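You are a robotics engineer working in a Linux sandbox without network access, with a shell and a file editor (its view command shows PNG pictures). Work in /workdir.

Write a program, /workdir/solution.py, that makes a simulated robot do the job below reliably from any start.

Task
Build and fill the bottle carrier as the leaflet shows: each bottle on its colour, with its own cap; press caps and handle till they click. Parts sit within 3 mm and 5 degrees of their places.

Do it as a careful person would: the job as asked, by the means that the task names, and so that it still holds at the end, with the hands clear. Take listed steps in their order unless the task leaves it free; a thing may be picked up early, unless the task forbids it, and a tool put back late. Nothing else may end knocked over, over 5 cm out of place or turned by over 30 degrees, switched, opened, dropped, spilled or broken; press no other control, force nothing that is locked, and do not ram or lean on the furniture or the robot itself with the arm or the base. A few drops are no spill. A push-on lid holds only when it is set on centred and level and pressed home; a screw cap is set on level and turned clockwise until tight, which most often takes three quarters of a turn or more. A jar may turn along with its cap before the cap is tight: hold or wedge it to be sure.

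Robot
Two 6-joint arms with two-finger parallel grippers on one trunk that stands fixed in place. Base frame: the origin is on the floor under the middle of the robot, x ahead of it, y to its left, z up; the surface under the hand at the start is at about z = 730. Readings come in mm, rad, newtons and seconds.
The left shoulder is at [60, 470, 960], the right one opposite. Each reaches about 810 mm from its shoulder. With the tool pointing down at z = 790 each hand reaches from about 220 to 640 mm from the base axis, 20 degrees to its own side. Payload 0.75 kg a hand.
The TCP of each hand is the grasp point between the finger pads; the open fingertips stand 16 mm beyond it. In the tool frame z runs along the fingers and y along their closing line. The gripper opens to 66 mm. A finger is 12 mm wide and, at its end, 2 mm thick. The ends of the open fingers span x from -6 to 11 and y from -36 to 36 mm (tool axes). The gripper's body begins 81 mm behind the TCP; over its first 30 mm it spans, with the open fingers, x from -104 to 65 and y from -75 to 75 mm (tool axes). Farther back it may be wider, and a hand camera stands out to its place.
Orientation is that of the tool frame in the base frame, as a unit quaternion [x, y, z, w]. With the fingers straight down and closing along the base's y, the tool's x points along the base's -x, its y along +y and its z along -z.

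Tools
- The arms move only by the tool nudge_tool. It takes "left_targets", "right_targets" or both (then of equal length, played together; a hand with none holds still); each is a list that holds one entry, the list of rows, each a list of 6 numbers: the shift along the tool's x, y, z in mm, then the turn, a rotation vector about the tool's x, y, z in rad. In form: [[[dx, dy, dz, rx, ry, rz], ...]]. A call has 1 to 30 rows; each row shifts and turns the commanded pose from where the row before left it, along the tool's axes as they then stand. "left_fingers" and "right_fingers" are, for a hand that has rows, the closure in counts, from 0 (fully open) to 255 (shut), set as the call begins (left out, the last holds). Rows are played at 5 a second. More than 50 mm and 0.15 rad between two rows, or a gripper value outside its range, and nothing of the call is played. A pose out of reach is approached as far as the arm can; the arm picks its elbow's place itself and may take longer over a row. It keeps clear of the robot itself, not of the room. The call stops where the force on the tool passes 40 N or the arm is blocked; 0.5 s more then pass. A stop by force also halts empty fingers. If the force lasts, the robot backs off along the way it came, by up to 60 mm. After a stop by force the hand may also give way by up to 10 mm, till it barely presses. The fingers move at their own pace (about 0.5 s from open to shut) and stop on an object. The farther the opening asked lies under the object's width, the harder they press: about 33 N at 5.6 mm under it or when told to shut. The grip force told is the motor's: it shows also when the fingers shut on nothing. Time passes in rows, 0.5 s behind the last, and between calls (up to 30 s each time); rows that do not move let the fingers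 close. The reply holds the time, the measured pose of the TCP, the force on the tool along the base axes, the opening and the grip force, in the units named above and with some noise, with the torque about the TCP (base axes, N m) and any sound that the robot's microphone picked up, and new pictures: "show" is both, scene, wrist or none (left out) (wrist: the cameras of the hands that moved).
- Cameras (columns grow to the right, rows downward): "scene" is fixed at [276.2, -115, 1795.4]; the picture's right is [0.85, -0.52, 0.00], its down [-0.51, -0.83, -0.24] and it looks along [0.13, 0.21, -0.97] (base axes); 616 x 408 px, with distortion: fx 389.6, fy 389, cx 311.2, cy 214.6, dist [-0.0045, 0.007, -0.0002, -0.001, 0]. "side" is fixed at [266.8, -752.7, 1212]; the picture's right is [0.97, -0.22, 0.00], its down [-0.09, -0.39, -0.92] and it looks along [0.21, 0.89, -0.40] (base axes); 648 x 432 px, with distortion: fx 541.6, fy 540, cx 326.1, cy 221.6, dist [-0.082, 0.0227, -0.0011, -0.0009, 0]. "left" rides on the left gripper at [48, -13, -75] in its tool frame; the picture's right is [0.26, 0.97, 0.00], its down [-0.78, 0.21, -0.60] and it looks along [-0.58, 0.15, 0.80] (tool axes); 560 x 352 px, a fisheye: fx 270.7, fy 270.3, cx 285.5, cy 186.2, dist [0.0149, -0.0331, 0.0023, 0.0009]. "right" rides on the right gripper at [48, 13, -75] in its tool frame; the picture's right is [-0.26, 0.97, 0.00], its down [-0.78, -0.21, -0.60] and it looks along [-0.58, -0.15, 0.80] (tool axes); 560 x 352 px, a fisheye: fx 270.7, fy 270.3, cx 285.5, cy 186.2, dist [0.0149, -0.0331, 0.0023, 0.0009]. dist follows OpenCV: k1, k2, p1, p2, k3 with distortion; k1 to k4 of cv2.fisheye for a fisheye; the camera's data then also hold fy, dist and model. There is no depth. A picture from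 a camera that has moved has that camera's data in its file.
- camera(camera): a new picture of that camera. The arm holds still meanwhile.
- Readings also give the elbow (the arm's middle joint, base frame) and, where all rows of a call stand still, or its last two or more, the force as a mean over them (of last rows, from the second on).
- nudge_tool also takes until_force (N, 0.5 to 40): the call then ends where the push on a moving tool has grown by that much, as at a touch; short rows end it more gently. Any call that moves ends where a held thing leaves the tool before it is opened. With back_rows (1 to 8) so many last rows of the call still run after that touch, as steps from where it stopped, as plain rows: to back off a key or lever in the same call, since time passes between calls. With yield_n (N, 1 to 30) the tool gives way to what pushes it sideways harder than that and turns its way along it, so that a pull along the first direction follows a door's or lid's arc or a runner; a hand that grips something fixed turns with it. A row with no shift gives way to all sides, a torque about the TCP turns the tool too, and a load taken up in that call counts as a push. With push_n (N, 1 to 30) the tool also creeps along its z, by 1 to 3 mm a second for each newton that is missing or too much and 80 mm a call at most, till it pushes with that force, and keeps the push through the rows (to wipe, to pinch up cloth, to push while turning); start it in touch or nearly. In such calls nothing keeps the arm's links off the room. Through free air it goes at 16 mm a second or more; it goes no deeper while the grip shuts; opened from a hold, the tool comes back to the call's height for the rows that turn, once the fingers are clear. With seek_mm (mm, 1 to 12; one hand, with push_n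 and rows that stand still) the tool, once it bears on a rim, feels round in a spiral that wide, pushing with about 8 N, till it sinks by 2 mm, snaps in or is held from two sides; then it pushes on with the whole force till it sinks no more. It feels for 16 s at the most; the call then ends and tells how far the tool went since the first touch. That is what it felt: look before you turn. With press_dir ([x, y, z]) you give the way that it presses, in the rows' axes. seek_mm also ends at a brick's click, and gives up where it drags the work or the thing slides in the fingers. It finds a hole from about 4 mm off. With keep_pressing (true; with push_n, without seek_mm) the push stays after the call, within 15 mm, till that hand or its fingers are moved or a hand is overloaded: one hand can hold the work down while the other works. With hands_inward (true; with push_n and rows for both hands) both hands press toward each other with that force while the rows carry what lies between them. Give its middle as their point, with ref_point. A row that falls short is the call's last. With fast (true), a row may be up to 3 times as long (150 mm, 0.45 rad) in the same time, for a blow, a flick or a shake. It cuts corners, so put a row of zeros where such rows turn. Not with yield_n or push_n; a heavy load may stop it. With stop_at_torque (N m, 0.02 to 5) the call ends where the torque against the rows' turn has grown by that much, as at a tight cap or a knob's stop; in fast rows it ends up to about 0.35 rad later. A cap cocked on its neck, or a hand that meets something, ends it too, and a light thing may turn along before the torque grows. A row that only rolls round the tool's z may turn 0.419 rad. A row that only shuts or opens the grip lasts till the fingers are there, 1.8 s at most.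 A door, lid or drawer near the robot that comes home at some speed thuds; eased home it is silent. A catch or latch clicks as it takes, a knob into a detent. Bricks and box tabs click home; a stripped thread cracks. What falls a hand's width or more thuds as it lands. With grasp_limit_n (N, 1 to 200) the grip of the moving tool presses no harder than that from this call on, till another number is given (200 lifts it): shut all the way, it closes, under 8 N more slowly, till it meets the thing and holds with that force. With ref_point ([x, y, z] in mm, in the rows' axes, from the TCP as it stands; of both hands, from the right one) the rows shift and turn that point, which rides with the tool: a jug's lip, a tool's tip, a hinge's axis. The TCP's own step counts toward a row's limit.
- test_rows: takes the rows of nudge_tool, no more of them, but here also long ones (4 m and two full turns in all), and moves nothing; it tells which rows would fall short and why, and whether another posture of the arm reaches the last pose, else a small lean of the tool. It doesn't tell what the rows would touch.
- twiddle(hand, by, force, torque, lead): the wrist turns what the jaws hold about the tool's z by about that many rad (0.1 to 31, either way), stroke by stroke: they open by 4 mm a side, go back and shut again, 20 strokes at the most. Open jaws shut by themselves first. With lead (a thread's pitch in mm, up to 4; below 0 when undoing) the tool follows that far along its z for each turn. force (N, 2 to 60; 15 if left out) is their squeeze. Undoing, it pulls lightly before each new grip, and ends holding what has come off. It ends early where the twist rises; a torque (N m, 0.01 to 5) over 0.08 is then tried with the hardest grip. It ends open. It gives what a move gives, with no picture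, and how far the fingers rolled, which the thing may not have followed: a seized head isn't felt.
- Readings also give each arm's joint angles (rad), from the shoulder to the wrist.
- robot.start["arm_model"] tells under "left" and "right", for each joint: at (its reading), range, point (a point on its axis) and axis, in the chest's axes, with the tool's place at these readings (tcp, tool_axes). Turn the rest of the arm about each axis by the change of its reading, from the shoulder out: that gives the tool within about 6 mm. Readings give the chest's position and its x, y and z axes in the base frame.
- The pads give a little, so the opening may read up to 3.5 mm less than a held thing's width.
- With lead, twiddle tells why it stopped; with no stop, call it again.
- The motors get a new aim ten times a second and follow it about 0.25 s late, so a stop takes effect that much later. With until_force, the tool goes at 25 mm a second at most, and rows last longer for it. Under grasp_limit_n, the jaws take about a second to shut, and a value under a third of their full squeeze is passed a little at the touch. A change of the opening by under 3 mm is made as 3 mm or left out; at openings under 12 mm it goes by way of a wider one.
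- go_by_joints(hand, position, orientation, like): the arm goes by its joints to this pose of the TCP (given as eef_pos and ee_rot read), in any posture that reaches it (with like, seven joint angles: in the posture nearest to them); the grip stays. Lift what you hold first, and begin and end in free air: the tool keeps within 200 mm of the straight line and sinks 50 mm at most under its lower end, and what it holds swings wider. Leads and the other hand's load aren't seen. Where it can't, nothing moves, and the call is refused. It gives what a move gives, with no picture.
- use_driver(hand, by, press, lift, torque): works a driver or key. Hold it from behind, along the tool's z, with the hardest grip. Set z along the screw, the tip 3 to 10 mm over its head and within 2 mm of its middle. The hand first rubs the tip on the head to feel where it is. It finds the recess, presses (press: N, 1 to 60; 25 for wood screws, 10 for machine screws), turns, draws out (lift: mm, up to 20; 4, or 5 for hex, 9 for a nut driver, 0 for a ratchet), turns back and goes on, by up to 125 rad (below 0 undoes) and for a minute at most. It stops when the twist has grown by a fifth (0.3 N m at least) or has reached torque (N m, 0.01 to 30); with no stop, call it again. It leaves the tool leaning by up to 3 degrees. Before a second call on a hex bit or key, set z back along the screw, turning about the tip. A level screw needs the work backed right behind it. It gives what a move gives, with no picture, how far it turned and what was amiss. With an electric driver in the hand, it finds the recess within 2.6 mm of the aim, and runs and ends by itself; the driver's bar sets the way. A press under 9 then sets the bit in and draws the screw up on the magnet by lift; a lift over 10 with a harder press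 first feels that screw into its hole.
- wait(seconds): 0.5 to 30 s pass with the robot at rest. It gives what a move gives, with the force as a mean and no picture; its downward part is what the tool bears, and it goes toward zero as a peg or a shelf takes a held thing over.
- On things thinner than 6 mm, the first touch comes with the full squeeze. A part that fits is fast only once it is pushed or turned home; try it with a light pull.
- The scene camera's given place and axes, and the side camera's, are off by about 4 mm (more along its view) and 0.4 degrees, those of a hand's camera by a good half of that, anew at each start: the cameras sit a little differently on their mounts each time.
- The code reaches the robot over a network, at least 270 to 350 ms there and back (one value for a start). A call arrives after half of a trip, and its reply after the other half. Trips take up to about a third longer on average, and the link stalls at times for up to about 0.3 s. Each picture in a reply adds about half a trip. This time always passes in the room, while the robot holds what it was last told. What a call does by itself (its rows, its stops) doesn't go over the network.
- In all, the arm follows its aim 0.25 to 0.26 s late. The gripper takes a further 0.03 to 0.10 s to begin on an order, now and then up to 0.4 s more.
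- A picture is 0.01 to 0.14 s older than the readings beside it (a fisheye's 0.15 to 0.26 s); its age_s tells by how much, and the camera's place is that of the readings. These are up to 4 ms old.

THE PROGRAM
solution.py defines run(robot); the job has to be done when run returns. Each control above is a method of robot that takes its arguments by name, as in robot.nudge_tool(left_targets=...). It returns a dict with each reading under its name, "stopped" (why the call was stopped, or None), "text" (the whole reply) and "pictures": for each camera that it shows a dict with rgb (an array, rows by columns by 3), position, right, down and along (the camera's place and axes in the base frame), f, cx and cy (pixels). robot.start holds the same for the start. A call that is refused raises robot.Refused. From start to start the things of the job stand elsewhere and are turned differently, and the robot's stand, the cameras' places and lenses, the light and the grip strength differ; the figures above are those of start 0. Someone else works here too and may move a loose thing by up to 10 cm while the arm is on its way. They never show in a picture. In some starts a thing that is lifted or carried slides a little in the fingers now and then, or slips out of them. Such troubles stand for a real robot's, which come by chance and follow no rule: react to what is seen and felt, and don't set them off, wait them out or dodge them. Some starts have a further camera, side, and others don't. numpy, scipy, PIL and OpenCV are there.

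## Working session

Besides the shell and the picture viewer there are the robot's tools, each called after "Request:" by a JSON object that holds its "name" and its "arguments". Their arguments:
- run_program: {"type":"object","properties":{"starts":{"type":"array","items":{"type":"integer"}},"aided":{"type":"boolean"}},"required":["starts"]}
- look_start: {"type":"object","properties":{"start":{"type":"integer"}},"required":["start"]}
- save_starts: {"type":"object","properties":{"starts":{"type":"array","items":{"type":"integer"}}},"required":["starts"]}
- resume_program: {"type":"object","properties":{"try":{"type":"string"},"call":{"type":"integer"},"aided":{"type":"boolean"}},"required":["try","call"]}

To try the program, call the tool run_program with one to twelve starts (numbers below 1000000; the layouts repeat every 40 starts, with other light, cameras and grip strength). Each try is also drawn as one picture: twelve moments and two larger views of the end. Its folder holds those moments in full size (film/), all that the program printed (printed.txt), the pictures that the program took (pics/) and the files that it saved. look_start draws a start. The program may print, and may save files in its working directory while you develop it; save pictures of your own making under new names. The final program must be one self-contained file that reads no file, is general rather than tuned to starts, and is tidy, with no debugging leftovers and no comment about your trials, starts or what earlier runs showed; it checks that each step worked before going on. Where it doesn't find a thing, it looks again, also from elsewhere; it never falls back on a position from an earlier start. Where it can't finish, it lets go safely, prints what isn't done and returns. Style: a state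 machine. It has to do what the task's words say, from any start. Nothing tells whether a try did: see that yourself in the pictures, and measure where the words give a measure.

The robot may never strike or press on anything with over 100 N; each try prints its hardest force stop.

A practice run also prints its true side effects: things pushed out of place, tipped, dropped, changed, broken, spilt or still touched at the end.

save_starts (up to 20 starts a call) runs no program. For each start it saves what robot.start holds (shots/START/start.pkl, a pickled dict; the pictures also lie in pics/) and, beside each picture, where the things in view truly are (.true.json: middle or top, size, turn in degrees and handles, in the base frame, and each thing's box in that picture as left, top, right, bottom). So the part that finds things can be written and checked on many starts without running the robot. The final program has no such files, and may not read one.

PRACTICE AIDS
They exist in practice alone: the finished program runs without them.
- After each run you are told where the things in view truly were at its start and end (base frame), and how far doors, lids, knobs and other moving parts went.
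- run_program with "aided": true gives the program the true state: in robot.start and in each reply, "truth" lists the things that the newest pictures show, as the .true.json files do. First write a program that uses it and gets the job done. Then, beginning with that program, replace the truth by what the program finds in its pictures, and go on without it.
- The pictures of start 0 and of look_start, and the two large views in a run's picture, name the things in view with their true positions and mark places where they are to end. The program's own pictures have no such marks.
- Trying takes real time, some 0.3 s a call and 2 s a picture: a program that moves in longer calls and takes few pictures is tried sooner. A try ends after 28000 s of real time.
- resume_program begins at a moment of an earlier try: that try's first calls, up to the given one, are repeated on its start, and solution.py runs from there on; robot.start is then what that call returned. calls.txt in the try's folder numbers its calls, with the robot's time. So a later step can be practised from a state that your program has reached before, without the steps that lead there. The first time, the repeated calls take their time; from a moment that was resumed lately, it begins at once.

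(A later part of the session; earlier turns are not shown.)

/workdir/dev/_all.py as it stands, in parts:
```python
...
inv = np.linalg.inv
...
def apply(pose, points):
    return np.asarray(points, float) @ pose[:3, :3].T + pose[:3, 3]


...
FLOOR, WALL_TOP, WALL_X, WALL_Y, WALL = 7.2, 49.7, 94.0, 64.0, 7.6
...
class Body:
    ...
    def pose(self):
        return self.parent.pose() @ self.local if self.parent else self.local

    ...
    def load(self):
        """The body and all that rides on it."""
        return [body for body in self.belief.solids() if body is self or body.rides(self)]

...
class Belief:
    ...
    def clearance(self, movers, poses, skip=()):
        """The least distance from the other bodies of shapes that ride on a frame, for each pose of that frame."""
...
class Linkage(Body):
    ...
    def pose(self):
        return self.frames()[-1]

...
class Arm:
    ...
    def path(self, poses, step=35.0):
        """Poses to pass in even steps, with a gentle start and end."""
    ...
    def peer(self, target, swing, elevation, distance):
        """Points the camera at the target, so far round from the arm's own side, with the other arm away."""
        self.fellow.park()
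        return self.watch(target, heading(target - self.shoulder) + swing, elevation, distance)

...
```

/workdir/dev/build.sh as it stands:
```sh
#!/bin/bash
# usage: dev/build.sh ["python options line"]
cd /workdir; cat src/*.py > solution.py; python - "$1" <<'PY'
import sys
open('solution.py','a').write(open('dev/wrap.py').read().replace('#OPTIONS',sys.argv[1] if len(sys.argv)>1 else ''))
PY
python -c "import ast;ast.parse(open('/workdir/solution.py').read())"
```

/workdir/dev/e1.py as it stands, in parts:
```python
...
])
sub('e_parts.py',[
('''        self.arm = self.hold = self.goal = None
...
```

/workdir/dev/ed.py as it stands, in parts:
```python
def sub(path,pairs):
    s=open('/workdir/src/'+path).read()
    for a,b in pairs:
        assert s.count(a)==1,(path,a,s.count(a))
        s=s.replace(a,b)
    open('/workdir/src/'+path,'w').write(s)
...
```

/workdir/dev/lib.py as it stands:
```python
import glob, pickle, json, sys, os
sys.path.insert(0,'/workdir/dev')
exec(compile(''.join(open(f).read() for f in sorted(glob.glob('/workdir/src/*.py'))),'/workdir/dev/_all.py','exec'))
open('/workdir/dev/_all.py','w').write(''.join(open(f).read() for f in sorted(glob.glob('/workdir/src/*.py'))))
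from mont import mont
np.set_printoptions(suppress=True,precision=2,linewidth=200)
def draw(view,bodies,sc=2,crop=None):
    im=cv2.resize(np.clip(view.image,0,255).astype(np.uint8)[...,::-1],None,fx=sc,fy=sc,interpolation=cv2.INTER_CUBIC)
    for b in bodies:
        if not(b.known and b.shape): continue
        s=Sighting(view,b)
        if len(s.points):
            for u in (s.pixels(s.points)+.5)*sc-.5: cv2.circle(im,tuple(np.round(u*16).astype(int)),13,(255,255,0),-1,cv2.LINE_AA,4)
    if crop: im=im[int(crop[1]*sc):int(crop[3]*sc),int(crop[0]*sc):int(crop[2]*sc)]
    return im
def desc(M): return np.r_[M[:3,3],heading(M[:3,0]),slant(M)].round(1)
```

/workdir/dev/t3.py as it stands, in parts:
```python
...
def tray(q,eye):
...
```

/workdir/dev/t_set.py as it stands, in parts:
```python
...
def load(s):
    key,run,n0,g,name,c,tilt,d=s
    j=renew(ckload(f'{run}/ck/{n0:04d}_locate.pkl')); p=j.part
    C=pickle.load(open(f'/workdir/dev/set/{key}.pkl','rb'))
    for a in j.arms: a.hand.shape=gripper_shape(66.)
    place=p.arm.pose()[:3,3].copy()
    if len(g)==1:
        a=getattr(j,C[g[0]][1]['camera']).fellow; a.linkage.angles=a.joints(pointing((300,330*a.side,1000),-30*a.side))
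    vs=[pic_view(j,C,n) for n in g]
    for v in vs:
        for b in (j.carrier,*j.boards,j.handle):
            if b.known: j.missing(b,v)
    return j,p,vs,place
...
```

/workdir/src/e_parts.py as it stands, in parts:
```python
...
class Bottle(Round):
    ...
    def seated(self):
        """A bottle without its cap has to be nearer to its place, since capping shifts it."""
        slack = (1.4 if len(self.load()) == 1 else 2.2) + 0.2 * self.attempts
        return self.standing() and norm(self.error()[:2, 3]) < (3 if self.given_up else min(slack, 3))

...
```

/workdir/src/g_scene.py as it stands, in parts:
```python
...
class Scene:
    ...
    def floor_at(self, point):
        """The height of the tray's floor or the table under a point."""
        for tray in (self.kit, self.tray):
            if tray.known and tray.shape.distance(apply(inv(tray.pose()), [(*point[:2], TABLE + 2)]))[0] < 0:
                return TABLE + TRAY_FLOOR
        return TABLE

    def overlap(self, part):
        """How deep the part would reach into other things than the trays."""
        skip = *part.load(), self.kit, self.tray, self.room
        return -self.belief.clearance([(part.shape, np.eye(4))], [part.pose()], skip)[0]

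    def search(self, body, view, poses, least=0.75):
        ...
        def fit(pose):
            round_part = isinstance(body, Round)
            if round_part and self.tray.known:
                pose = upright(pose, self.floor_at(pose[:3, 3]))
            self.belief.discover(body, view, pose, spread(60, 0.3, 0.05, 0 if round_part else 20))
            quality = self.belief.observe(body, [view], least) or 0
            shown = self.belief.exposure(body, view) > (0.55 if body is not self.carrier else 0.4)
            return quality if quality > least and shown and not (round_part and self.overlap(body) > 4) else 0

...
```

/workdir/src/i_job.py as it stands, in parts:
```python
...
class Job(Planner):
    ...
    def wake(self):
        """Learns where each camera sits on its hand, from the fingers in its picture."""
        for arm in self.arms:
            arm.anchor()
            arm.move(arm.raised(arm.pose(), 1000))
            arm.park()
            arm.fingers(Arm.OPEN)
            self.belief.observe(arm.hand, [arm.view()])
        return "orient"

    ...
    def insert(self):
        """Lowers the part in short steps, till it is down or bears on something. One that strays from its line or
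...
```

View /tmp/m.png

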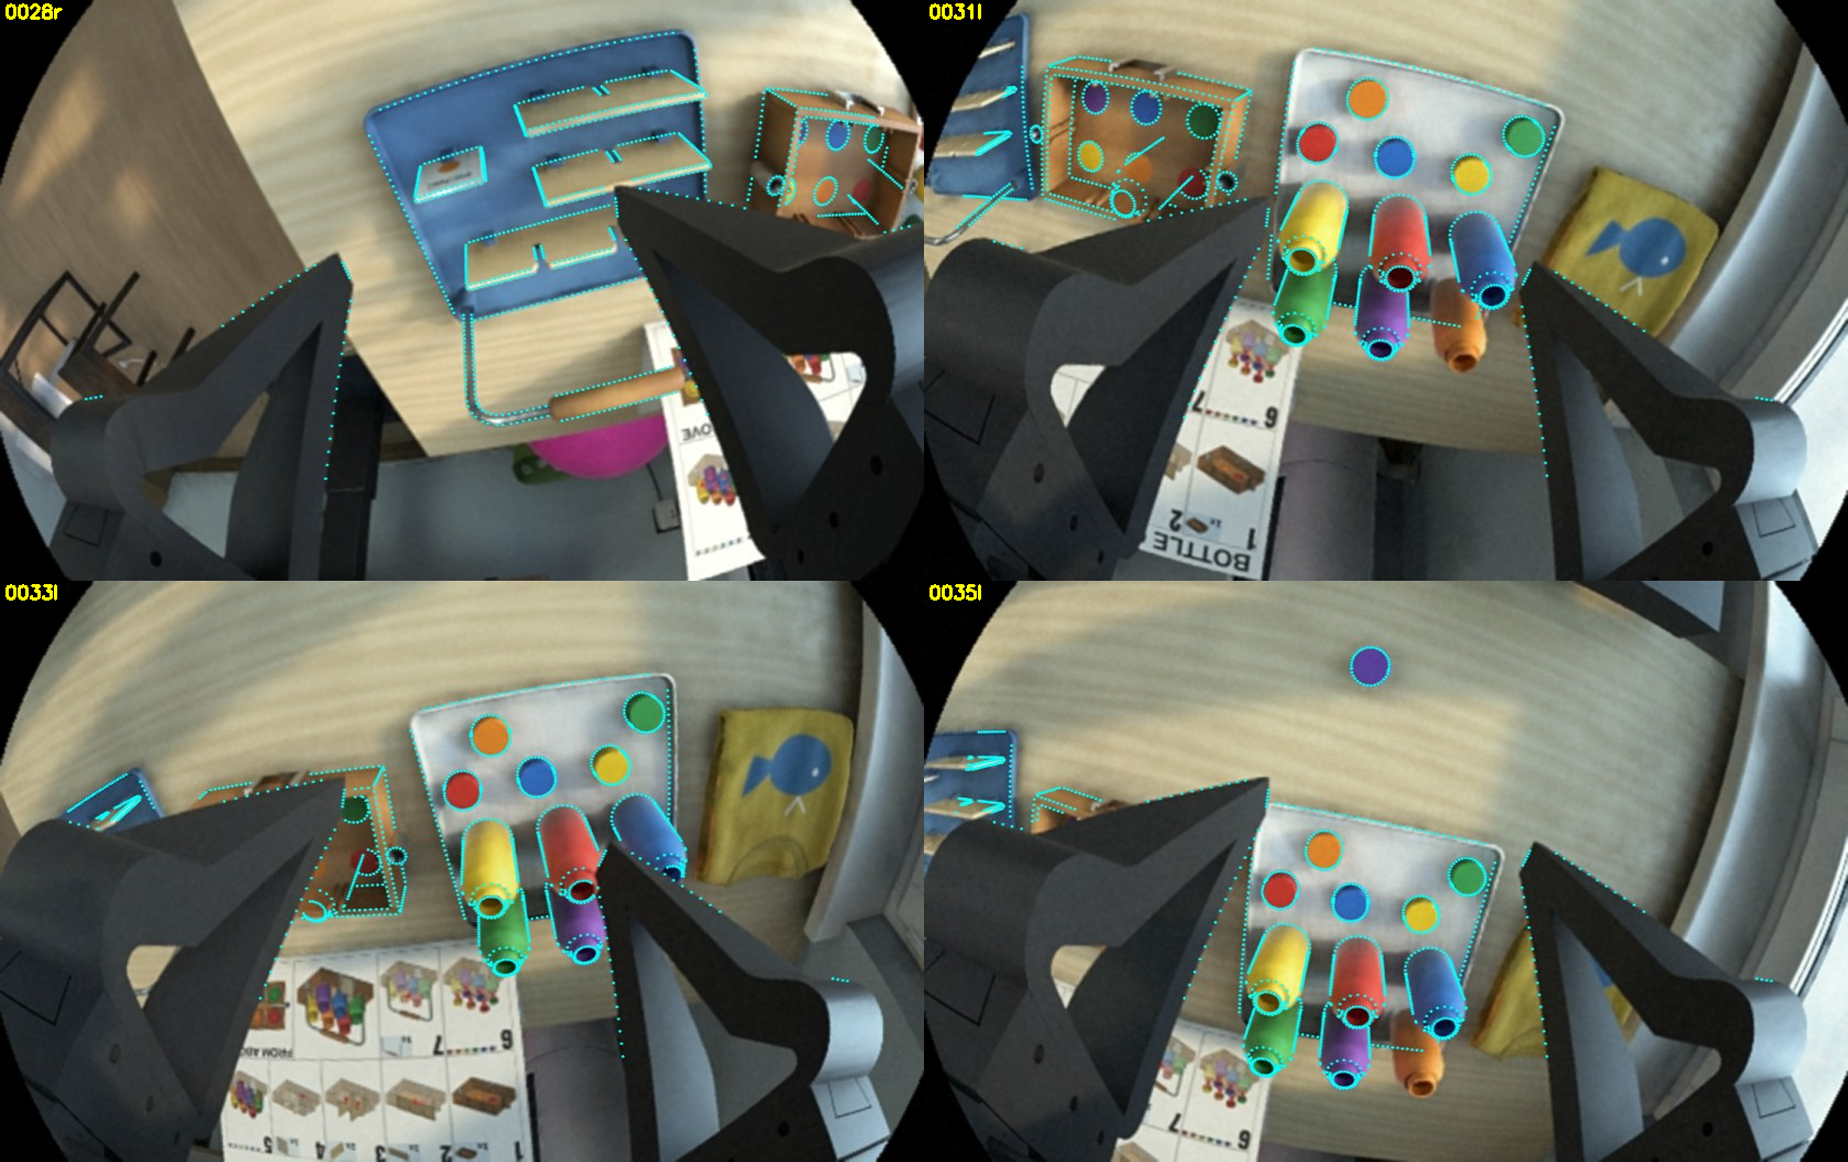

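```bash
cd /workdir; cp -r src src_043; cat > /tmp/e.py <<'E'
import sys; sys.path.insert(0,'/workdir/dev')
from ed import *
sub('g_scene.py',[
('''    def overlap(self, part):
        """How deep the part would reach into other things than the trays."""
        skip = *part.load(), self.kit, self.tray, self.room
        return -self.belief.clearance([(part.shape, np.eye(4))], [part.pose()], skip)[0]
''','''    def stands_free(self, part):
        """Whether the part is on the floor that lies under it, outside the carrier and clear of other things."""
        foot, skip = part.pose()[:3, 3], (*part.load(), self.kit, self.tray, self.room)
        grounded = not self.tray.known or abs(foot[2] - self.floor_at(foot)) < 3
        outside = (abs(apply(inv(self.carrier.pose()), foot)[:2]) > (WALL_X, WALL_Y)).any()
        return grounded and outside and self.belief.clearance([(part.shape, np.eye(4))], [part.pose()], skip)[0] > -4
'''),
("not (round_part and self.overlap(body) > 4) else 0","(not round_part or self.stands_free(body)) else 0"),
])
sub('e_parts.py',[
('''        """A bottle without its cap has to be nearer to its place, since capping shifts it."""
        slack = (1.4 if len(self.load()) == 1 else 2.2) + 0.2 * self.attempts
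''','''        """A bottle has to be the nearer to its place, the more work is still to come that may shift it."""
        closed = any(isinstance(body, Handle) for body in self.home.load())
        slack = (2.4 if closed else 1.8 if len(self.load()) > 1 else 1.4) + 0.2 * self.attempts
'''),
])
sub('i_job.py',[
('''        for arm in self.arms:
            if arm.peer(target, 0, 60, 230):
''','''        for arm, swing in product(self.arms, (-25, 25)):
            if arm.peer(target, swing, 60, 230):
'''),
])
E
python /tmp/e.py; grep -n "overlap" src/*.py dev/*.py | grep -v _all; for x in "76 yellow" "82 blue" "85 orange"; do set -- $x; echo "#### $x"; grep -B7 -A32 "grasp: the $2 cap" runs/043_start$1/out.txt | grep "^==\|^grasp\|$2 cap" | cut -c1-110; done
```

```text
dev/e1.py:143:    def overlap(self, part):
dev/e1.py:157:            return quality if quality > least and shown and not (round_part and self.overlap(body) > 4) else 0
dev/e1.py:181:            if quality < 0.75 or self.overlap(part) > 8:
dev/t_rum.py:10:        if b is p: print('    ',desc(b.pose()),q and round(q,2),round(j.overlap(p),1))
dev/x_rum.py:71:        res.append((q,n,job.overlap(part),facing(part,view,part.pose()[None])[0],norm(part.middle()-c),slant(part.pose()),part.pose())); B.restore(cleared)
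#### 76 yellow
      obs yellow cap 0463l q=0.90 [ 0.4 -0.4 -0.   0.  -0.  -0. ]
      obs yellow cap 0465l q=0.00 [ 0.2 -0.8  0.   0.   0.   0. ]
      obs yellow cap 0465l q=0.00 [ 0.5 -7.2 -0.  -0.  -0.  -0. ]
      obs yellow cap 0465l q=0.92 [-49.   36.3   0.    0.   -0.    0. ]
grasp: the yellow cap is not as it was seen
== 465 recover yellow cap t=866 real=910 cpu=66
== 465 locate yellow cap t=866 real=910 cpu=66
      obs yellow cap 0469l q=0.86 [ 3.6  4.2  0.9 -2.2 -2.   0. ]
      obs yellow cap 0469l q=0.67 [ 1.1  0.9 -2.   0.4 -2.9  0.7]
      obs yellow cap 0469l q=0.83 [ 2.9  2.  -3.4 -1.7 -2.3 -0. ]
      obs yellow cap 0469l q=0.88 [-0.   0.6 -2.1 -0.2 -0.4  0.2]
      obs yellow cap 0469l q=0.86 [ 3.9  4.5 -4.4 -0.2 -4.1 -0. ]
      obs yellow cap 0469l q=0.70 [ 0.1  1.2 -3.   1.3 -1.   0.4]
      obs yellow cap 0469l q=1.00 [ 1.7  4.8  1.2 -2.5 -3.1 -0.1]
      obs yellow cap 0469l q=1.00 [ 0.   0.5 -1.5 -1.7 -0.4 -0. ]
      obs yellow cap 0469l q=0.84 [ 3.3  5.  -4.2 -1.6 -7.4 -0.3]
      obs yellow cap 0469l q=0.87 [-0.   1.  -2.  -0.1 -0.8  0.1]
      obs yellow cap 0469l q=0.83 [ 2.8 -0.  -1.   1.7 -0.6 -0. ]
      obs yellow cap 0469l q=0.78 [ 1.6  0.9 -0.1  0.1 -0.4  0. ]
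      obs yellow cap 0469l q=0.71 [-2.   1.5 -1.3  1.8 -0.2  0. ]
      obs yellow cap 0469l q=0.68 [-0.7 -0.2  0.1 -0.   0.  -0. ]
      obs yellow cap 0469l q=0.72 [-1.7  1.7 -1.4  2.6 -1.9  0. ]
      obs yellow cap 0469l q=0.67 [ 1.5  0.7 -0.6 -0.2  1.4  0. ]
      obs yellow cap 0469l q=0.80 [-2.3 -2.9  0.8  2.3 -1.7 -0.1]
      obs yellow cap 0469l q=0.84 [-0.   0.1 -0.3  0.7  0.2 -0. ]
      obs yellow cap 0469l q=0.80 [ 1.1  2.3 -1.3  1.8  0.4  0.1]
      obs yellow cap 0469l q=0.82 [-0.7  0.2  0.   0.4  0.7  0. ]
      obs yellow cap 0469l q=0.60 [-20.1   9.4  -2.3  -0.5   3.1  -0. ]
      obs yellow cap 0469l q=0.59 [-5.8  4.6 -0.4 -0.2 -0.1 -0. ]
      obs yellow cap 0469l q=0.42 REJ 
      obs yellow cap 0469l q=0.66 [-10.5   5.6  -0.6  -3.8  -4.4  -0.1]
      obs yellow cap 0469l q=0.63 [-21.6   3.5  -1.1   2.8   1.7   0. ]
      obs yellow cap 0469l q=0.64 [-4.6  2.9 -0.3 -0.1 -0.1  0. ]
#### 82 blue
      obs blue cap 0508l q=0.95 [ 0.2  0.6 -0.  -0.  -0.   0. ]
      obs blue cap 0510l q=0.00 [-0.9 -1.3 -0.   0.   0.   0. ]
      obs blue cap 0510l q=0.00 [  4.  -12.1   0.   -0.   -0.    0. ]
      obs blue cap 0510l q=0.00 [ 30.7 -27.6   0.    0.   -0.    0. ]
grasp: the blue cap is not as it was seen
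== 510 recover blue cap t=967 real=1008 cpu=74
== 512 locate blue cap t=972 real=1010 cpu=74
      obs blue cap 0516l q=0.00 [-0.  0. -0.  0. -0.  0.]
      obs blue cap 0516l q=0.00 [-4.6 -0.6 -0.  -0.  -0.  -0. ]
      obs blue cap 0516l q=1.00 [-1.7 -1.1 -0.   0.  -0.   0. ]
      obs blue cap 0516l q=1.00 [ 0. -0. -0.  0. -0. -0.]
== 516 choose blue cap t=982 real=1017 cpu=75
== 516 grasp green cap t=982 real=1018 cpu=75
== 525 carry green cap t=999 real=1031 cpu=75
#### 85 orange
      obs orange cap 0416l q=0.83 [ 0.7 -0.4 -0.  -0.  -0.  -0. ]
      obs orange cap 0418l q=0.00 [-0.2 -0.3  0.  -0.  -0.   0. ]
      obs orange cap 0418l q=0.00 [-10.2  -6.9   0.   -0.    0.    0. ]
      obs orange cap 0418l q=0.13 [-42.6  54.9   0.    0.    0.    0. ]
grasp: the orange cap is not as it was seen
== 418 recover orange cap t=777 real=820 cpu=64
== 420 locate orange cap t=781 real=822 cpu=64
      obs orange cap 0425l q=0.00 [-0.1  0.  -0.   0.   0.   0. ]
      obs orange cap 0425l q=0.00 [ 0.7  3.4 -0.  -0.  -0.  -0. ]
      obs orange cap 0425l q=0.98 [ 2.7 -2.  -0.  -0.  -0.   0. ]
      obs orange cap 0426r q=0.91 [ 0.1 -0.2 -0.2 -0.  -0.  -0. ]
      obs orange cap 0425l+0426r q=0.99 [ 0.  -0.  -0.1 -0.  -0.  -0. ]
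```

```bash
cd /workdir; for s in 76 77 79 80 81 86; do echo "#### $s"; sed -n '/EMULATED handle/,/== .* press handle/p' runs/043_start$s/out.txt | grep -v "obs .* bottle\|obs .* divider\|obs carrier\|obs name" | sed 's/to \[[^]]*\]//' | cut -c1-110; done | head -230
```

```text
#### 76
EMULATED handle error 1.653066763627045 12.024611410063638
   664 r t1235  err [-1.  -0.5 -2. ] 0.5d F [-2. -7. -2.]  [-1.   2.1 33.1]
   665 r t1236  err [ 0.8  0.7 -1. ] 0.3d F [-2. -4. -0.]  [ 0.5 -1.2 34. ]
   666 r t1237  err [ 0.4  1.1 -1.3] 0.4d F [-2. -4. -1.]  [ 1.1 -0.2 33.7]
   667 r t1238  err [-0.   0.7 -1.3] 0.3d F [-2. -4. -1.]  [ 0.9  0.6 33.7]
   668 r t1239  err [-0.1  0.7 -1.4] 0.4d F [-1. -4. -1.]  [ 0.6  0.8 33.6]
   669 r t1240  err [ 0.4 -2.9 -4.2] 0.4d F [0. 3. 1.]  [-3.6  0.1 26.8]
   670 r t1241  err [ 1.2 -0.9 -2.4] 0.2d F [-0.  2.  1.]  [-1.1 -1.6 24.6]
   671 r t1242  err [ 0.9 -1.  -3.5] 0.2d F [-2. -1. -1.]  [-1.3 -1.  19.5]
   672 r t1244  err [ 0.3 -0.3 -3.1] 0.2d F [0. 2. 2.]  [-0.4  0.1 14.9]
   673 r t1245  err [ 0.2 -0.3 -2.5] 0.3d F [0. 1. 1.]  [0.3 0.  9.5]
   674 r t1246  err [ 0.1 -0.5 -2. ] 0.1d F [-1.  1.  1.]  [-0.4  0.2  4. ]
   675 r t1247  err [-0.  -0.2 -2.6] 0.1d F [-0. -0.  2.]  [-0.1  0.3 -2.6]
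   676 r t1248  err [ 0.4  0.3 -2.6] 0.2d F [0. 1. 0.]  [ 0.7 -0.  -8.6]
insert: the handle has passed by its seat
== 676 recover handle t=1248 real=1341 cpu=104
   677 r t1250  err [-1.1 -0.3 -3.3] 0.4d F [-0.  0. -3.]  [ 0.1  2.1 33.1]
== 677 carry handle t=1250 real=1344 cpu=104
   678 r t1251  err [-0.5 -0.2 -1.5] 0.4d F [ 1.  1. -3.]  [-0.2  1.5 54.6]
   679 l t1255  err [ 1.6  1.1 -0.1] 0.5d F [-4.  2.  1.] 
      obs handle 0681l+0682r q=0.78 [-0.3 -6.3  0.2 -2.4 -0.3  0.1]
      obs handle 0681l+0682r q=0.85 [  3.1 -16.2   1.1  -6.2  -0.2   0.1]
      obs handle 0681l+0682r q=0.86 [  3.3 -16.4   1.2  -6.2  -0.2   0.1]
   683 r t1260  err [-1.6 -2.3 -3.2] 0.7d F [-1. -1.  1.]  [-3.   3.1 37.9]
      obs handle 0684l+0685r q=0.84 [-0.1  0.6  0.1  0.3  0.  -0. ]
== 685 insert handle t=1260 real=1364 cpu=106
   686 r t1263  err [-1.9 -0.5 -1.2] 0.4d F [-1.  1.  0.]  [-1.1  2.5 33.9]
   687 r t1264  err [-0.8  0.1 -3.8] 0.3d F [0. 2. 1.]  [-0.1  0.8 31.2]
   688 r t1265  err [ 0.6  0.  -1.5] 0.2d F [0. 1. 1.]  [ 0.3 -0.9 29.4]
   689 r t1266  err [ 0.6 -0.5 -0.1] 0.5d F [0. 1. 1.]  [ 0.3 -1.1 26.8]
   690 r t1267  err [ 0.4 -1.2 -2.7] 0.1d F [-0. -1. -0.]  [-1.2 -0.7 20.3]
   691 r t1268  err [ 0.4 -1.3 -1.4] 0.3d F [ 0. -0.  1.]  [-1.9 -0.4 16.6]
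   692 r t1270  err [ 0.5 -0.6 -1.8] 0.2d F [1. 2. 2.]  [-1.  -0.3 10.2]
   693 r t1271  err [ 0.4 -0.9 -1.7] 0.1d F [-0.  1.  1.]  [-1.1 -0.3  4.3]
   694 r t1272  err [ 0.9 -0.2  1.2] 0.2d F [-1. -1.  5.]  [-0.3 -1.3  1.2]
   695 r t1273  err [ 2.2 -0.1  6.9] 0.6d F [-3. -3. 10.]  [-0.1 -3.5  0.8]
   696 r t1274  err [1.8 0.1 6.2] 0.8d F [-3. -3. 16.] 4 [-0.  -3.5  0.1]
   697 r t1275  err [ 2.2 -0.7  5.6] 0.5d F [-1. -2. 18.] 8 [-0.4 -3.2 -0.5]
   698 r t1276  err [ 2.1 -0.8  0.1] 0.5d F [-2. -2.  8.]  [-0.7 -3.3 -0.4]
== 698 release handle t=1276 real=1388 cpu=107
   699 r fingers 135 w 31.2 F 0.0
   700 r t1280  err [-0.3 -0.4  0.2] 0.4d F [ 0. -0. -3.] 
      obs handle 0701l+0702r q=0.95 [-1.3 -1.5  0.9  0.   0.3 -0.1]
      obs handle 0701l+0702r q=0.95 [ 0.   0.2  0.4 -0.1  0.3  0. ]
== 702 check handle t=1280 real=1396 cpu=107
CHECK handle True False [ 0.4 -2.   0.4 -0.6 -0.4  0.1] 
== 702 press handle t=1280 real=1396 cpu=107
#### 77
EMULATED handle error -2.3199744482235234 7.052220766540412
   714 r t1266  err [-1.3 -0.3 -2. ] 0.4d F [-1. -1.  0.]  [-0.1 -2.  33. ]
   715 r t1267  err [-0.8 -0.5 -2.1] 0.2d F [-1.  0.  0.]  [ 0.6 -1.2 32.9]
   716 r t1268  err [ 0.2 -0.8 -2.5] 0.3d F [-2. -4. -2.]  [ 1.5  0.3 32.4]
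   717 r t1269  err [ 0.4  0.2 -2.5] 0.3d F [ 0. -1.  0.]  [-0.3  0.8 32.5]
   718 r t1270  err [-0.5  1.  -0.7] 0.3d F [0. 2. 0.]  [-1.5 -0.6 30.3]
   719 r t1271  err [0.4 0.7 0.2] 0.3d F [ 1.  2. -0.]  [-1.3  0.9 27.2]
   720 r t1272  err [2.7 0.6 2.4] 0.7d F [2. 5. 9.]  [-1.   4.3 25.3]
   721 r t1273  err [-0.4 -1.6 -1.3] 0.3d F [ 0.  1. -3.]  [ 1.7 -1.3 39.8]
== 721 carry handle t=1273 real=1377 cpu=101
   722 r t1275  err [-1.1 -0.5 -0.5] 0.6d F [-0. -0. -3.]  [ 0.1 -2.5 55.6]
      obs handle 0724l+0725r q=0.79 [ 1.4 -9.8  0.3 -3.9 -0.1 -0.1]
      obs handle 0724l+0725r q=0.79 [  2.1 -10.9   0.1  -4.3  -0.2  -0.1]
      obs handle 0724l+0725r q=0.80 [  2.2 -11.    0.2  -4.3  -0.2  -0. ]
   726 r t1280  err [-0.6  0.8 -1.4] 0.4d F [ 3.  7. -0.]  [-1.1 -1.2 39.6]
      obs handle 0727l+0728r q=0.82 [ 0.3 -0.5  0.1 -0.2 -0.  -0. ]
== 728 insert handle t=1280 real=1390 cpu=104
   729 r t1282  err [-0.1  1.7 -2.9] 0.3d F [-0. -0.  1.]  [-1.4 -0.5 32.1]
   730 r t1283  err [-0.4 -0.4 -3.6] 0.7d F [ 0. -0. -1.]  [ 1.6 -1.  31.4]
   731 r t1284  err [-0.1  1.  -4.8] 0.3d F [2. 3. 1.]  [-0.4 -0.2 30.2]
   732 r t1285  err [-0.8  0.5 -4.6] 0.5d F [0. 3. 1.]  [ 0.3 -1.3 26.4]
   733 r t1286  err [-0.1  0.4 -3.2] 0.3d F [ 0.  3. -0.]  [-0.1  0.4 23.7]
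   734 r t1287  err [ 0.3  0.6 -1. ] 0.3d F [1. 2. 0.]  [-0.8  1.1 21.9]
   735 r t1288  err [ 0.  -0.4 -1.1] 0.4d F [-0.  2.  1.]  [ 0.2  0.8 16.9]
   736 r t1289  err [0.3 0.3 0.3] 0.5d F [1. 0. 1.]  [-0.6  1.3 12.3]
   737 r t1290  err [-0.1 -0.5  0.1] 0.5d F [0. 1. 1.]  [0.1 0.8 6.1]
   738 r t1292  err [0.  0.4 0.9] 0.6d F [1. 0. 3.]  [-0.9  1.3  0.8]
   739 r t1292  err [0.9 1.2 6.6] 0.9d F [-1. -1.  7.]  [-2.2  2.8  0.5]
   740 r t1294  err [1.3 1.7 6.2] 1.0d F [-0.  0. 12.] 4 [-2.7  3.4  0.1]
   TXT 741 ['heard: snap']
   741 r t1295  err [1.3 1.7 5.8] 1.0d F [-2. -4. 16.] 8 [-2.7  3.4 -0.3]
   742 r t1296  err [ 0.5  0.7 -0.5] 0.7d F [-0.  2.  6.]  [-1.4  1.9 -0.8]
== 742 release handle t=1296 real=1410 cpu=104
   743 r fingers 135 w 31.1 F 0.1
   744 r t1299  err [-3.1  2.2  0.1] 0.3d F [ 0.  0. -2.] 
== 746 check handle t=1299 real=1416 cpu=105
CHECK handle True True [-1.2  2.1 -0.8  0.6  0.3  0. ] 
== 746 choose handle t=1299 real=1416 cpu=105
== 746 inspect handle t=1299 real=1416 cpu=105
   748 r t1310  err [-0.6  2.   0.8] 0.2d F [3. 2. 1.] 
   749 l t1315  err [-0.9  1.6  1.9] 0.3d F [ 2. -3. -0.] 
   751 l t1321  err [-0.1  1.6  1. ] 0.1d F [ 2. -2. -0.] 
   753 r t1329  err [-0.6  3.2  1.9] 0.5d F [-2. -2.  0.] 
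   754 r fingers 0 w 66.1 F 0.0
== 755 choose handle t=1331 real=1438 cpu=106
== 755 finish handle t=1331 real=1438 cpu=106
   757 r t1340  err [-1.1  0.4  0.6] 0.3d F [4. 2. 1.] 
== 757 report handle t=1340 real=1443 cpu=106
The carrier is built and filled.
END left hand [ 298.3  333.2 1000.7  150.2  179.9]
END forearm [ 298.1  332.7 1200.5  149.3  102.7]
END right hand [ 299.  -329.6 1000.6 -150.2  179.7]
END forearm [ 299.7 -330.3 1200.4 -151.1  102.7]
END room [0. 0. 0. 0. 0.]
END carrier [317.9  21.7 730.3 -85.6   0.1]
END blue tray [ 571.2 -257.1  730.2  -86.5    0. ]
END white tray [568.  288.1 730.   -2.8   0. ]
END long divider [318.8  21.6 737.4 -85.8   0.7]
END short divider [ 315.2   53.7  737.  -175.6    0.4]
END short divider [ 320.7   -9.6  737.2 -175.6    1.4]
END name plate [244.1  16.5 742.2 -85.8   0.4]
END red bottle [345.4  87.6 737.5 -26.1   0.1]
END orange bottle [350.3  23.3 737.5 -25.5   0.1]
END yellow bottle [357.  -40.1 737.4   3.8   0.1]
END green bottle [279.9  82.  737.6 -25.7   0.1]
END blue bottle [285.   18.5 737.5 -40.7   0.1]
END purple bottle [290.5 -46.  737.5 -56.4   0.1]
END red cap [345.6  87.7 834.1  18.9   0.1]
END orange cap [350.5  23.2 834.  -10.5   0.1]
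END yellow cap [357.3 -40.2 834.  -71.2   0.1]
END green cap [280.2  82.2 834.1 -40.7   0.1]
END blue cap [285.1  18.4 834.1 -40.7   0.1]
END purple cap [290.7 -46.  834.1 -56.4   0.1]
END handle [319.9  23.1 753.8 -85.6   0.6]
END left [ 0.2  0.2 -0.2  0.1  0.2 -2.4] [-1.6  1.4  1.3]
END right [-0.4  0.2  0.3  1.8 -0.7  3.9] [-0.1 -0.5  0.8]
#### 79
EMULATED handle error 0.9205283495186625 -11.221552434332024
   676 r t1186  err [-0.4 -1.1 -0. ] 0.4d F [ 2.  8. -2.]  [-0.8  1.3 35. ]
   677 r t1187  err [ 0.3 -1.8 -0.5] 0.3d F [ 2.  6. -2.]  [-1.4  0.2 34.5]
   678 r t1188  err [ 0.2 -1.7 -0.1] 0.2d F [ 0. -0. -3.]  [-1.3 -0.1 34.9]
   679 r t1189  err [ 0.3 -0.1  1. ] 0.7d F [ 2.  6. -2.]  [ 1.6 -0.1 36. ]
   680 r t1190  err [-0.2 -0.4  1.7] 0.6d F [ 2.  5. -1.]  [ 0.7 -0.6 36.6]
   681 r t1191  err [-0.3 -0.5  5.8] 0.6d F [ 2.  4. -1.]  [ 0.6 -0.5 36.7]
   682 r t1192  err [-2.4  0.9  4.3] 1.0d F [2. 4. 0.] 4 [ 2.9  3.3 35.3]
   683 r t1193  err [-1.3 -0.2 -1.4] 0.2d F [-2. -7. -2.]  [-0.4  1.4 39.6]
== 683 carry handle t=1193 real=1274 cpu=94
   684 r t1195  err [-2.7  1.   0.5] 0.6d F [ 1.  2. -3.]  [ 1.4  4.  56.5]
      obs handle 0686l+0687r q=0.78 [ 0.6  8.8 -0.5  3.2 -0.1 -0.1]
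      obs handle 0686l+0687r q=0.82 [-0.5 10.7 -0.5  3.9 -0.1 -0.1]
      obs handle 0686l+0687r q=0.81 [-0.1 10.1 -0.5  3.7 -0.1 -0.1]
   688 r t1200  err [-1.8  2.2 -0.2] 0.5d F [-2. -5. -0.]  [ 3.   2.5 40.9]
      obs handle 0689l+0690r q=0.82 [-0.5  1.9  0.3  0.8  0.1  0.1]
== 690 insert handle t=1200 real=1289 cpu=97
   691 r t1203  err [-1.6  1.2 -2.3] 0.7d F [-1. -1.  0.]  [ 1.2  3.1 32.8]
   692 r t1204  err [ 1.4 -0.5 -2.4] 0.6d F [-0. -0.  1.]  [-1.8 -1.8 32.6]
   693 r t1205  err [-0.1 -1.4 -6. ] 0.8d F [1. 3. 1.]  [-2.8  0.7 29.1]
   694 r t1206  err [-0.6 -0.1 -6.2] 0.7d F [-0.  1.  1.]  [-0.8  1.5 28.8]
   695 r t1207  err [ 1.7  0.4 -6. ] 0.5d F [0. 1. 1.]  [ 1.  -2.3 29. ]
   696 r t1208  err [-1.6 -2.4 -6.9] 1.0d F [-3. -7. -2.]  [-3.4  3.1 28.2]
   697 r t1209  err [ 1.8  1.5 -5.2] 0.6d F [-1. -3.  0.]  [ 2.7 -2.3 29.8]
   698 r t1210  err [ 1.1  2.5 -3.8] 0.7d F [-0. -1.  0.]  [ 4.1 -0.6 27.2]
   699 r t1211  err [-0.   0.5 -4.6] 0.7d F [-1. -2.  2.]  [ 1.2  1.3 22.5]
   700 r t1212  err [ 0.6 -1.3 -4.9] 0.4d F [1. 3. 1.]  [-1.7  0.1 18.1]
   701 r t1213  err [ 0.7 -1.3 -2.2] 0.3d F [0. 1. 2.]  [-1.4 -0.2 15.8]
   702 r t1214  err [ 0.4 -1.9 -1.6] 0.2d F [0. 2. 1.]  [-2.3 -0.  10.4]
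   703 r t1215  err [ 0.3 -1.8 -0.7] 0.2d F [-0.  2.  1.]  [-1.8  0.1  5.3]
   704 r t1216  err [ 0.2 -1.1  0.9] 0.2d F [-0.  1.  5.]  [-1.2 -0.6  0.9]
   705 r t1217  err [ 0.8 -0.7  6.1] 0.7d F [-1. -0. 11.]  [-0.7 -2.5  0.1]
   TXT 706 ['heard: snap']
   706 r t1218  err [ 0.1 -1.9  5.4] 0.7d F [-4. -9. 15.] 4 [-2.2 -1.7 -0.7]
   707 r t1219  err [ 0.2 -1.8  5.4] 0.5d F [-3. -5. 19.] 8 [-1.7 -1.4 -0.7]
   708 r t1220  err [-0.2 -1.9 -0.2] 0.5d F [ -4. -10.   3.]  [-2.5 -0.7 -0.8]
== 708 release handle t=1220 real=1320 cpu=97
   709 r fingers 135 w 31.4 F 0.0
   710 r t1224  err [-1.5 -0.   1.2] 0.6d F [ 1.  1. -4.] 
== 712 check handle t=1224 real=1326 cpu=98
CHECK handle True True [-2.8 -0.6 -0.9 -0.3  0.3 -0.2] 
== 712 choose handle t=1224 real=1326 cpu=98
== 712 inspect handle t=1224 real=1326 cpu=98
   714 r t1235  err [ 0.2 -0.3  2.3] 0.7d F [4. 2. 1.] 
   716 l t1243  err [-1.7  0.4  0.1] 0.1d F [0. 0. 2.] 
   718 l t1250  err [ 0.1  0.2 -0.3] 0.1d F [ 3. -2.  0.] 
   720 r t1258  err [-0.8  0.6  0.9] 0.4d F [-2. -6. -0.] 
   721 r fingers 0 w 66.0 F 0.0
== 722 choose handle t=1260 real=1351 cpu=99
== 722 finish handle t=1260 real=1351 cpu=99
   724 r t1269  err [-1.9 -1.  -0.8] 0.3d F [ 3.  2. -0.] 
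== 724 report handle t=1269 real=1356 cpu=99
The carrier is built and filled.
END left hand [298.3 331.5 999.4 150.2 179.7]
END forearm [ 299.1  331.  1199.2  149.2  102.6]
END right hand [ 298.2 -331.1  999.2 -149.9  179.7]
END forearm [ 298.8 -331.7 1199.  -151.5  102.9]
END room [0. 0. 0. 0. 0.]
END carrier [314.4  32.1 730.   89.6   0.1]
END blue tray [ 543.7 -194.   730.3  -94.9    0. ]
END white tray [507.2 379.  730.    0.6   0. ]
END long divider [314.7  32.5 736.8 -90.3   0.1]
END short divider [314.2   1.8 736.8 179.6   1.3]
END short divider [313.6  64.4 736.8 179.8   0.4]
END name plate [388.5  31.3 741.4  89.4   0.3]
END red bottle [280.9 -31.5 737.3 -60.7   0.1]
END orange bottle [281.8  33.3 737.2 -60.3   0.1]
END yellow bottle [282.7  96.3 737.2 -30.3   0.1]
END green bottle [348.1 -33.3 737.2 -60.4   0.1]
END blue bottle [347.6  31.1 737.1 -45.7   0.1]
END purple bottle [345.7  96.4 737.1 -30.5   0.1]
END red cap [281.  -31.5 833.9  -0.7   0.1]
END orange cap [282.   33.2 833.8 -15.3   0.1]
END yellow cap [282.9  96.5 833.7 -45.3   0.2]
END green cap [ 348.4  -33.2  833.6 -120.4    0.1]
END blue cap [347.7  31.1 833.7 -45.7   0.1]
END purple cap [345.9  96.5 833.7 -15.5   0.1]
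END handle [315.   29.3 753.4 -90.6   0.4]
END left [ 1.4 -0.1 -0.5 -2.3  1.6 -2.6] [-0.   1.2 -0.6]
END right [ 0.4 -0.1 -0.1  0.1 -2.3 -2.1] [-2.6 -0.3  0.3]
#### 80
EMULATED handle error 1.9653894984297722 8.224438193535509
   672 r t1193  err [-2.4  0.5 -1.8] 0.3d F [-1. -5. -2.]  [-0.4 -2.8 33.2]
   673 r t1194  err [ 1.8 -0.4  0. ] 0.7d F [-1. -6. -1.]  [ 1.7  2.7 35. ]
   674 r t1195  err [-0.6  0.7 -1.2] 0.3d F [-1. -6. -1.]  [-0.6 -1.3 33.8]
   675 r t1196  err [ 0.6  2.  -0.4] 0.3d F [-1. -1. -0.]  [-2.6  0.8 34.5]
   676 r t1197  err [ 0.9  0.7 -0.6] 0.3d F [ 0. -1. -0.]  [-0.1  1.3 34.4]
   677 r t1198  err [-0.2 -0.4 -1.2] 0.5d F [-1. -2. -0.]  [ 1.5 -0.9 33.9]
   678 r t1199  err [-1.   0.2 -1.7] 0.4d F [-1. -4.  0.]  [ 0.2 -1.7 33.4]
   679 r t1200  err [ 0.4 -1.  -3.3] 0.3d F [-1.  1.  1.]  [ 1.7  0.5 27.7]
   680 r t1201  err [ 0.6  0.2 -0.6] 0.2d F [0. 2. 1.]  [-0.3  0.9 26.4]
   681 r t1202  err [1.9 0.2 1.9] 0.6d F [-1.  2.  6.]  [-0.4  3.3 24.8]
   682 r t1204  err [-0.2 -0.2 -0.7] 0.1d F [ 1.  0. -3.]  [ 0.2 -0.5 40.4]
== 682 carry handle t=1204 real=1297 cpu=88
   683 r t1205  err [-0.6 -1.2  0.1] 0.2d F [ 0.  1. -4.]  [ 0.8 -1.  56.1]
      obs handle 0685l+0686r q=0.69 [-3.7 -2.7 -0.2 -1.1  0.4  0.2]
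      obs handle 0685l+0686r q=0.78 [ -1.7 -10.8   0.3  -4.2   0.4   0.2]
      obs handle 0685l+0686r q=0.79 [ -0.3 -13.9   0.4  -5.4   0.3   0.2]
   687 r t1210  err [-2.6  1.6 -1.4] 0.3d F [ 1.  1. -1.]  [-2.4 -2.7 39.6]
      obs handle 0688l+0689r q=0.83 [ 0.2 -0.6  0.1 -0.2 -0.1 -0.2]
== 689 insert handle t=1210 real=1311 cpu=90
   690 r t1213  err [-1.4  1.6  0.2] 0.4d F [ 2.  7. -1.]  [-2.5 -1.1 35.2]
   691 r t1214  err [-0.8 -0.9 -1. ] 0.3d F [ 2.  8. -2.]  [ 1.3 -0.5 34. ]
   692 r t1215  err [-0.6 -1.3 -1.1] 0.3d F [ 2.  7. -2.]  [ 1.7 -0.4 33.9]
```

```bash
cd /workdir; dev/build.sh "OVERLAY=True"; cd dev; OMP_NUM_THREADS=1 timeout 500 python fake.py "[7]" | tail -2 | cut -c1-200; cd ..; du -sh runs; df -h /workdir | tail -1
```

```text
Not done: handle
7 59s [306.  24. -90.] [306.  24. -90.] loR48/2 shR20/15 shR0/10 naR10/5 grL22/9 puL14/6 orL8/6 yeL14/6 reL0/7 blL0/7 reL0/4 orL0/4 yeL12/4 blL0/4 puL6/4 grL0/2 haR20/30 haR20/17 haR20/17 haR20/17 haR
31G	runs
/dev/vda        252G   33G   50G  40% /
```

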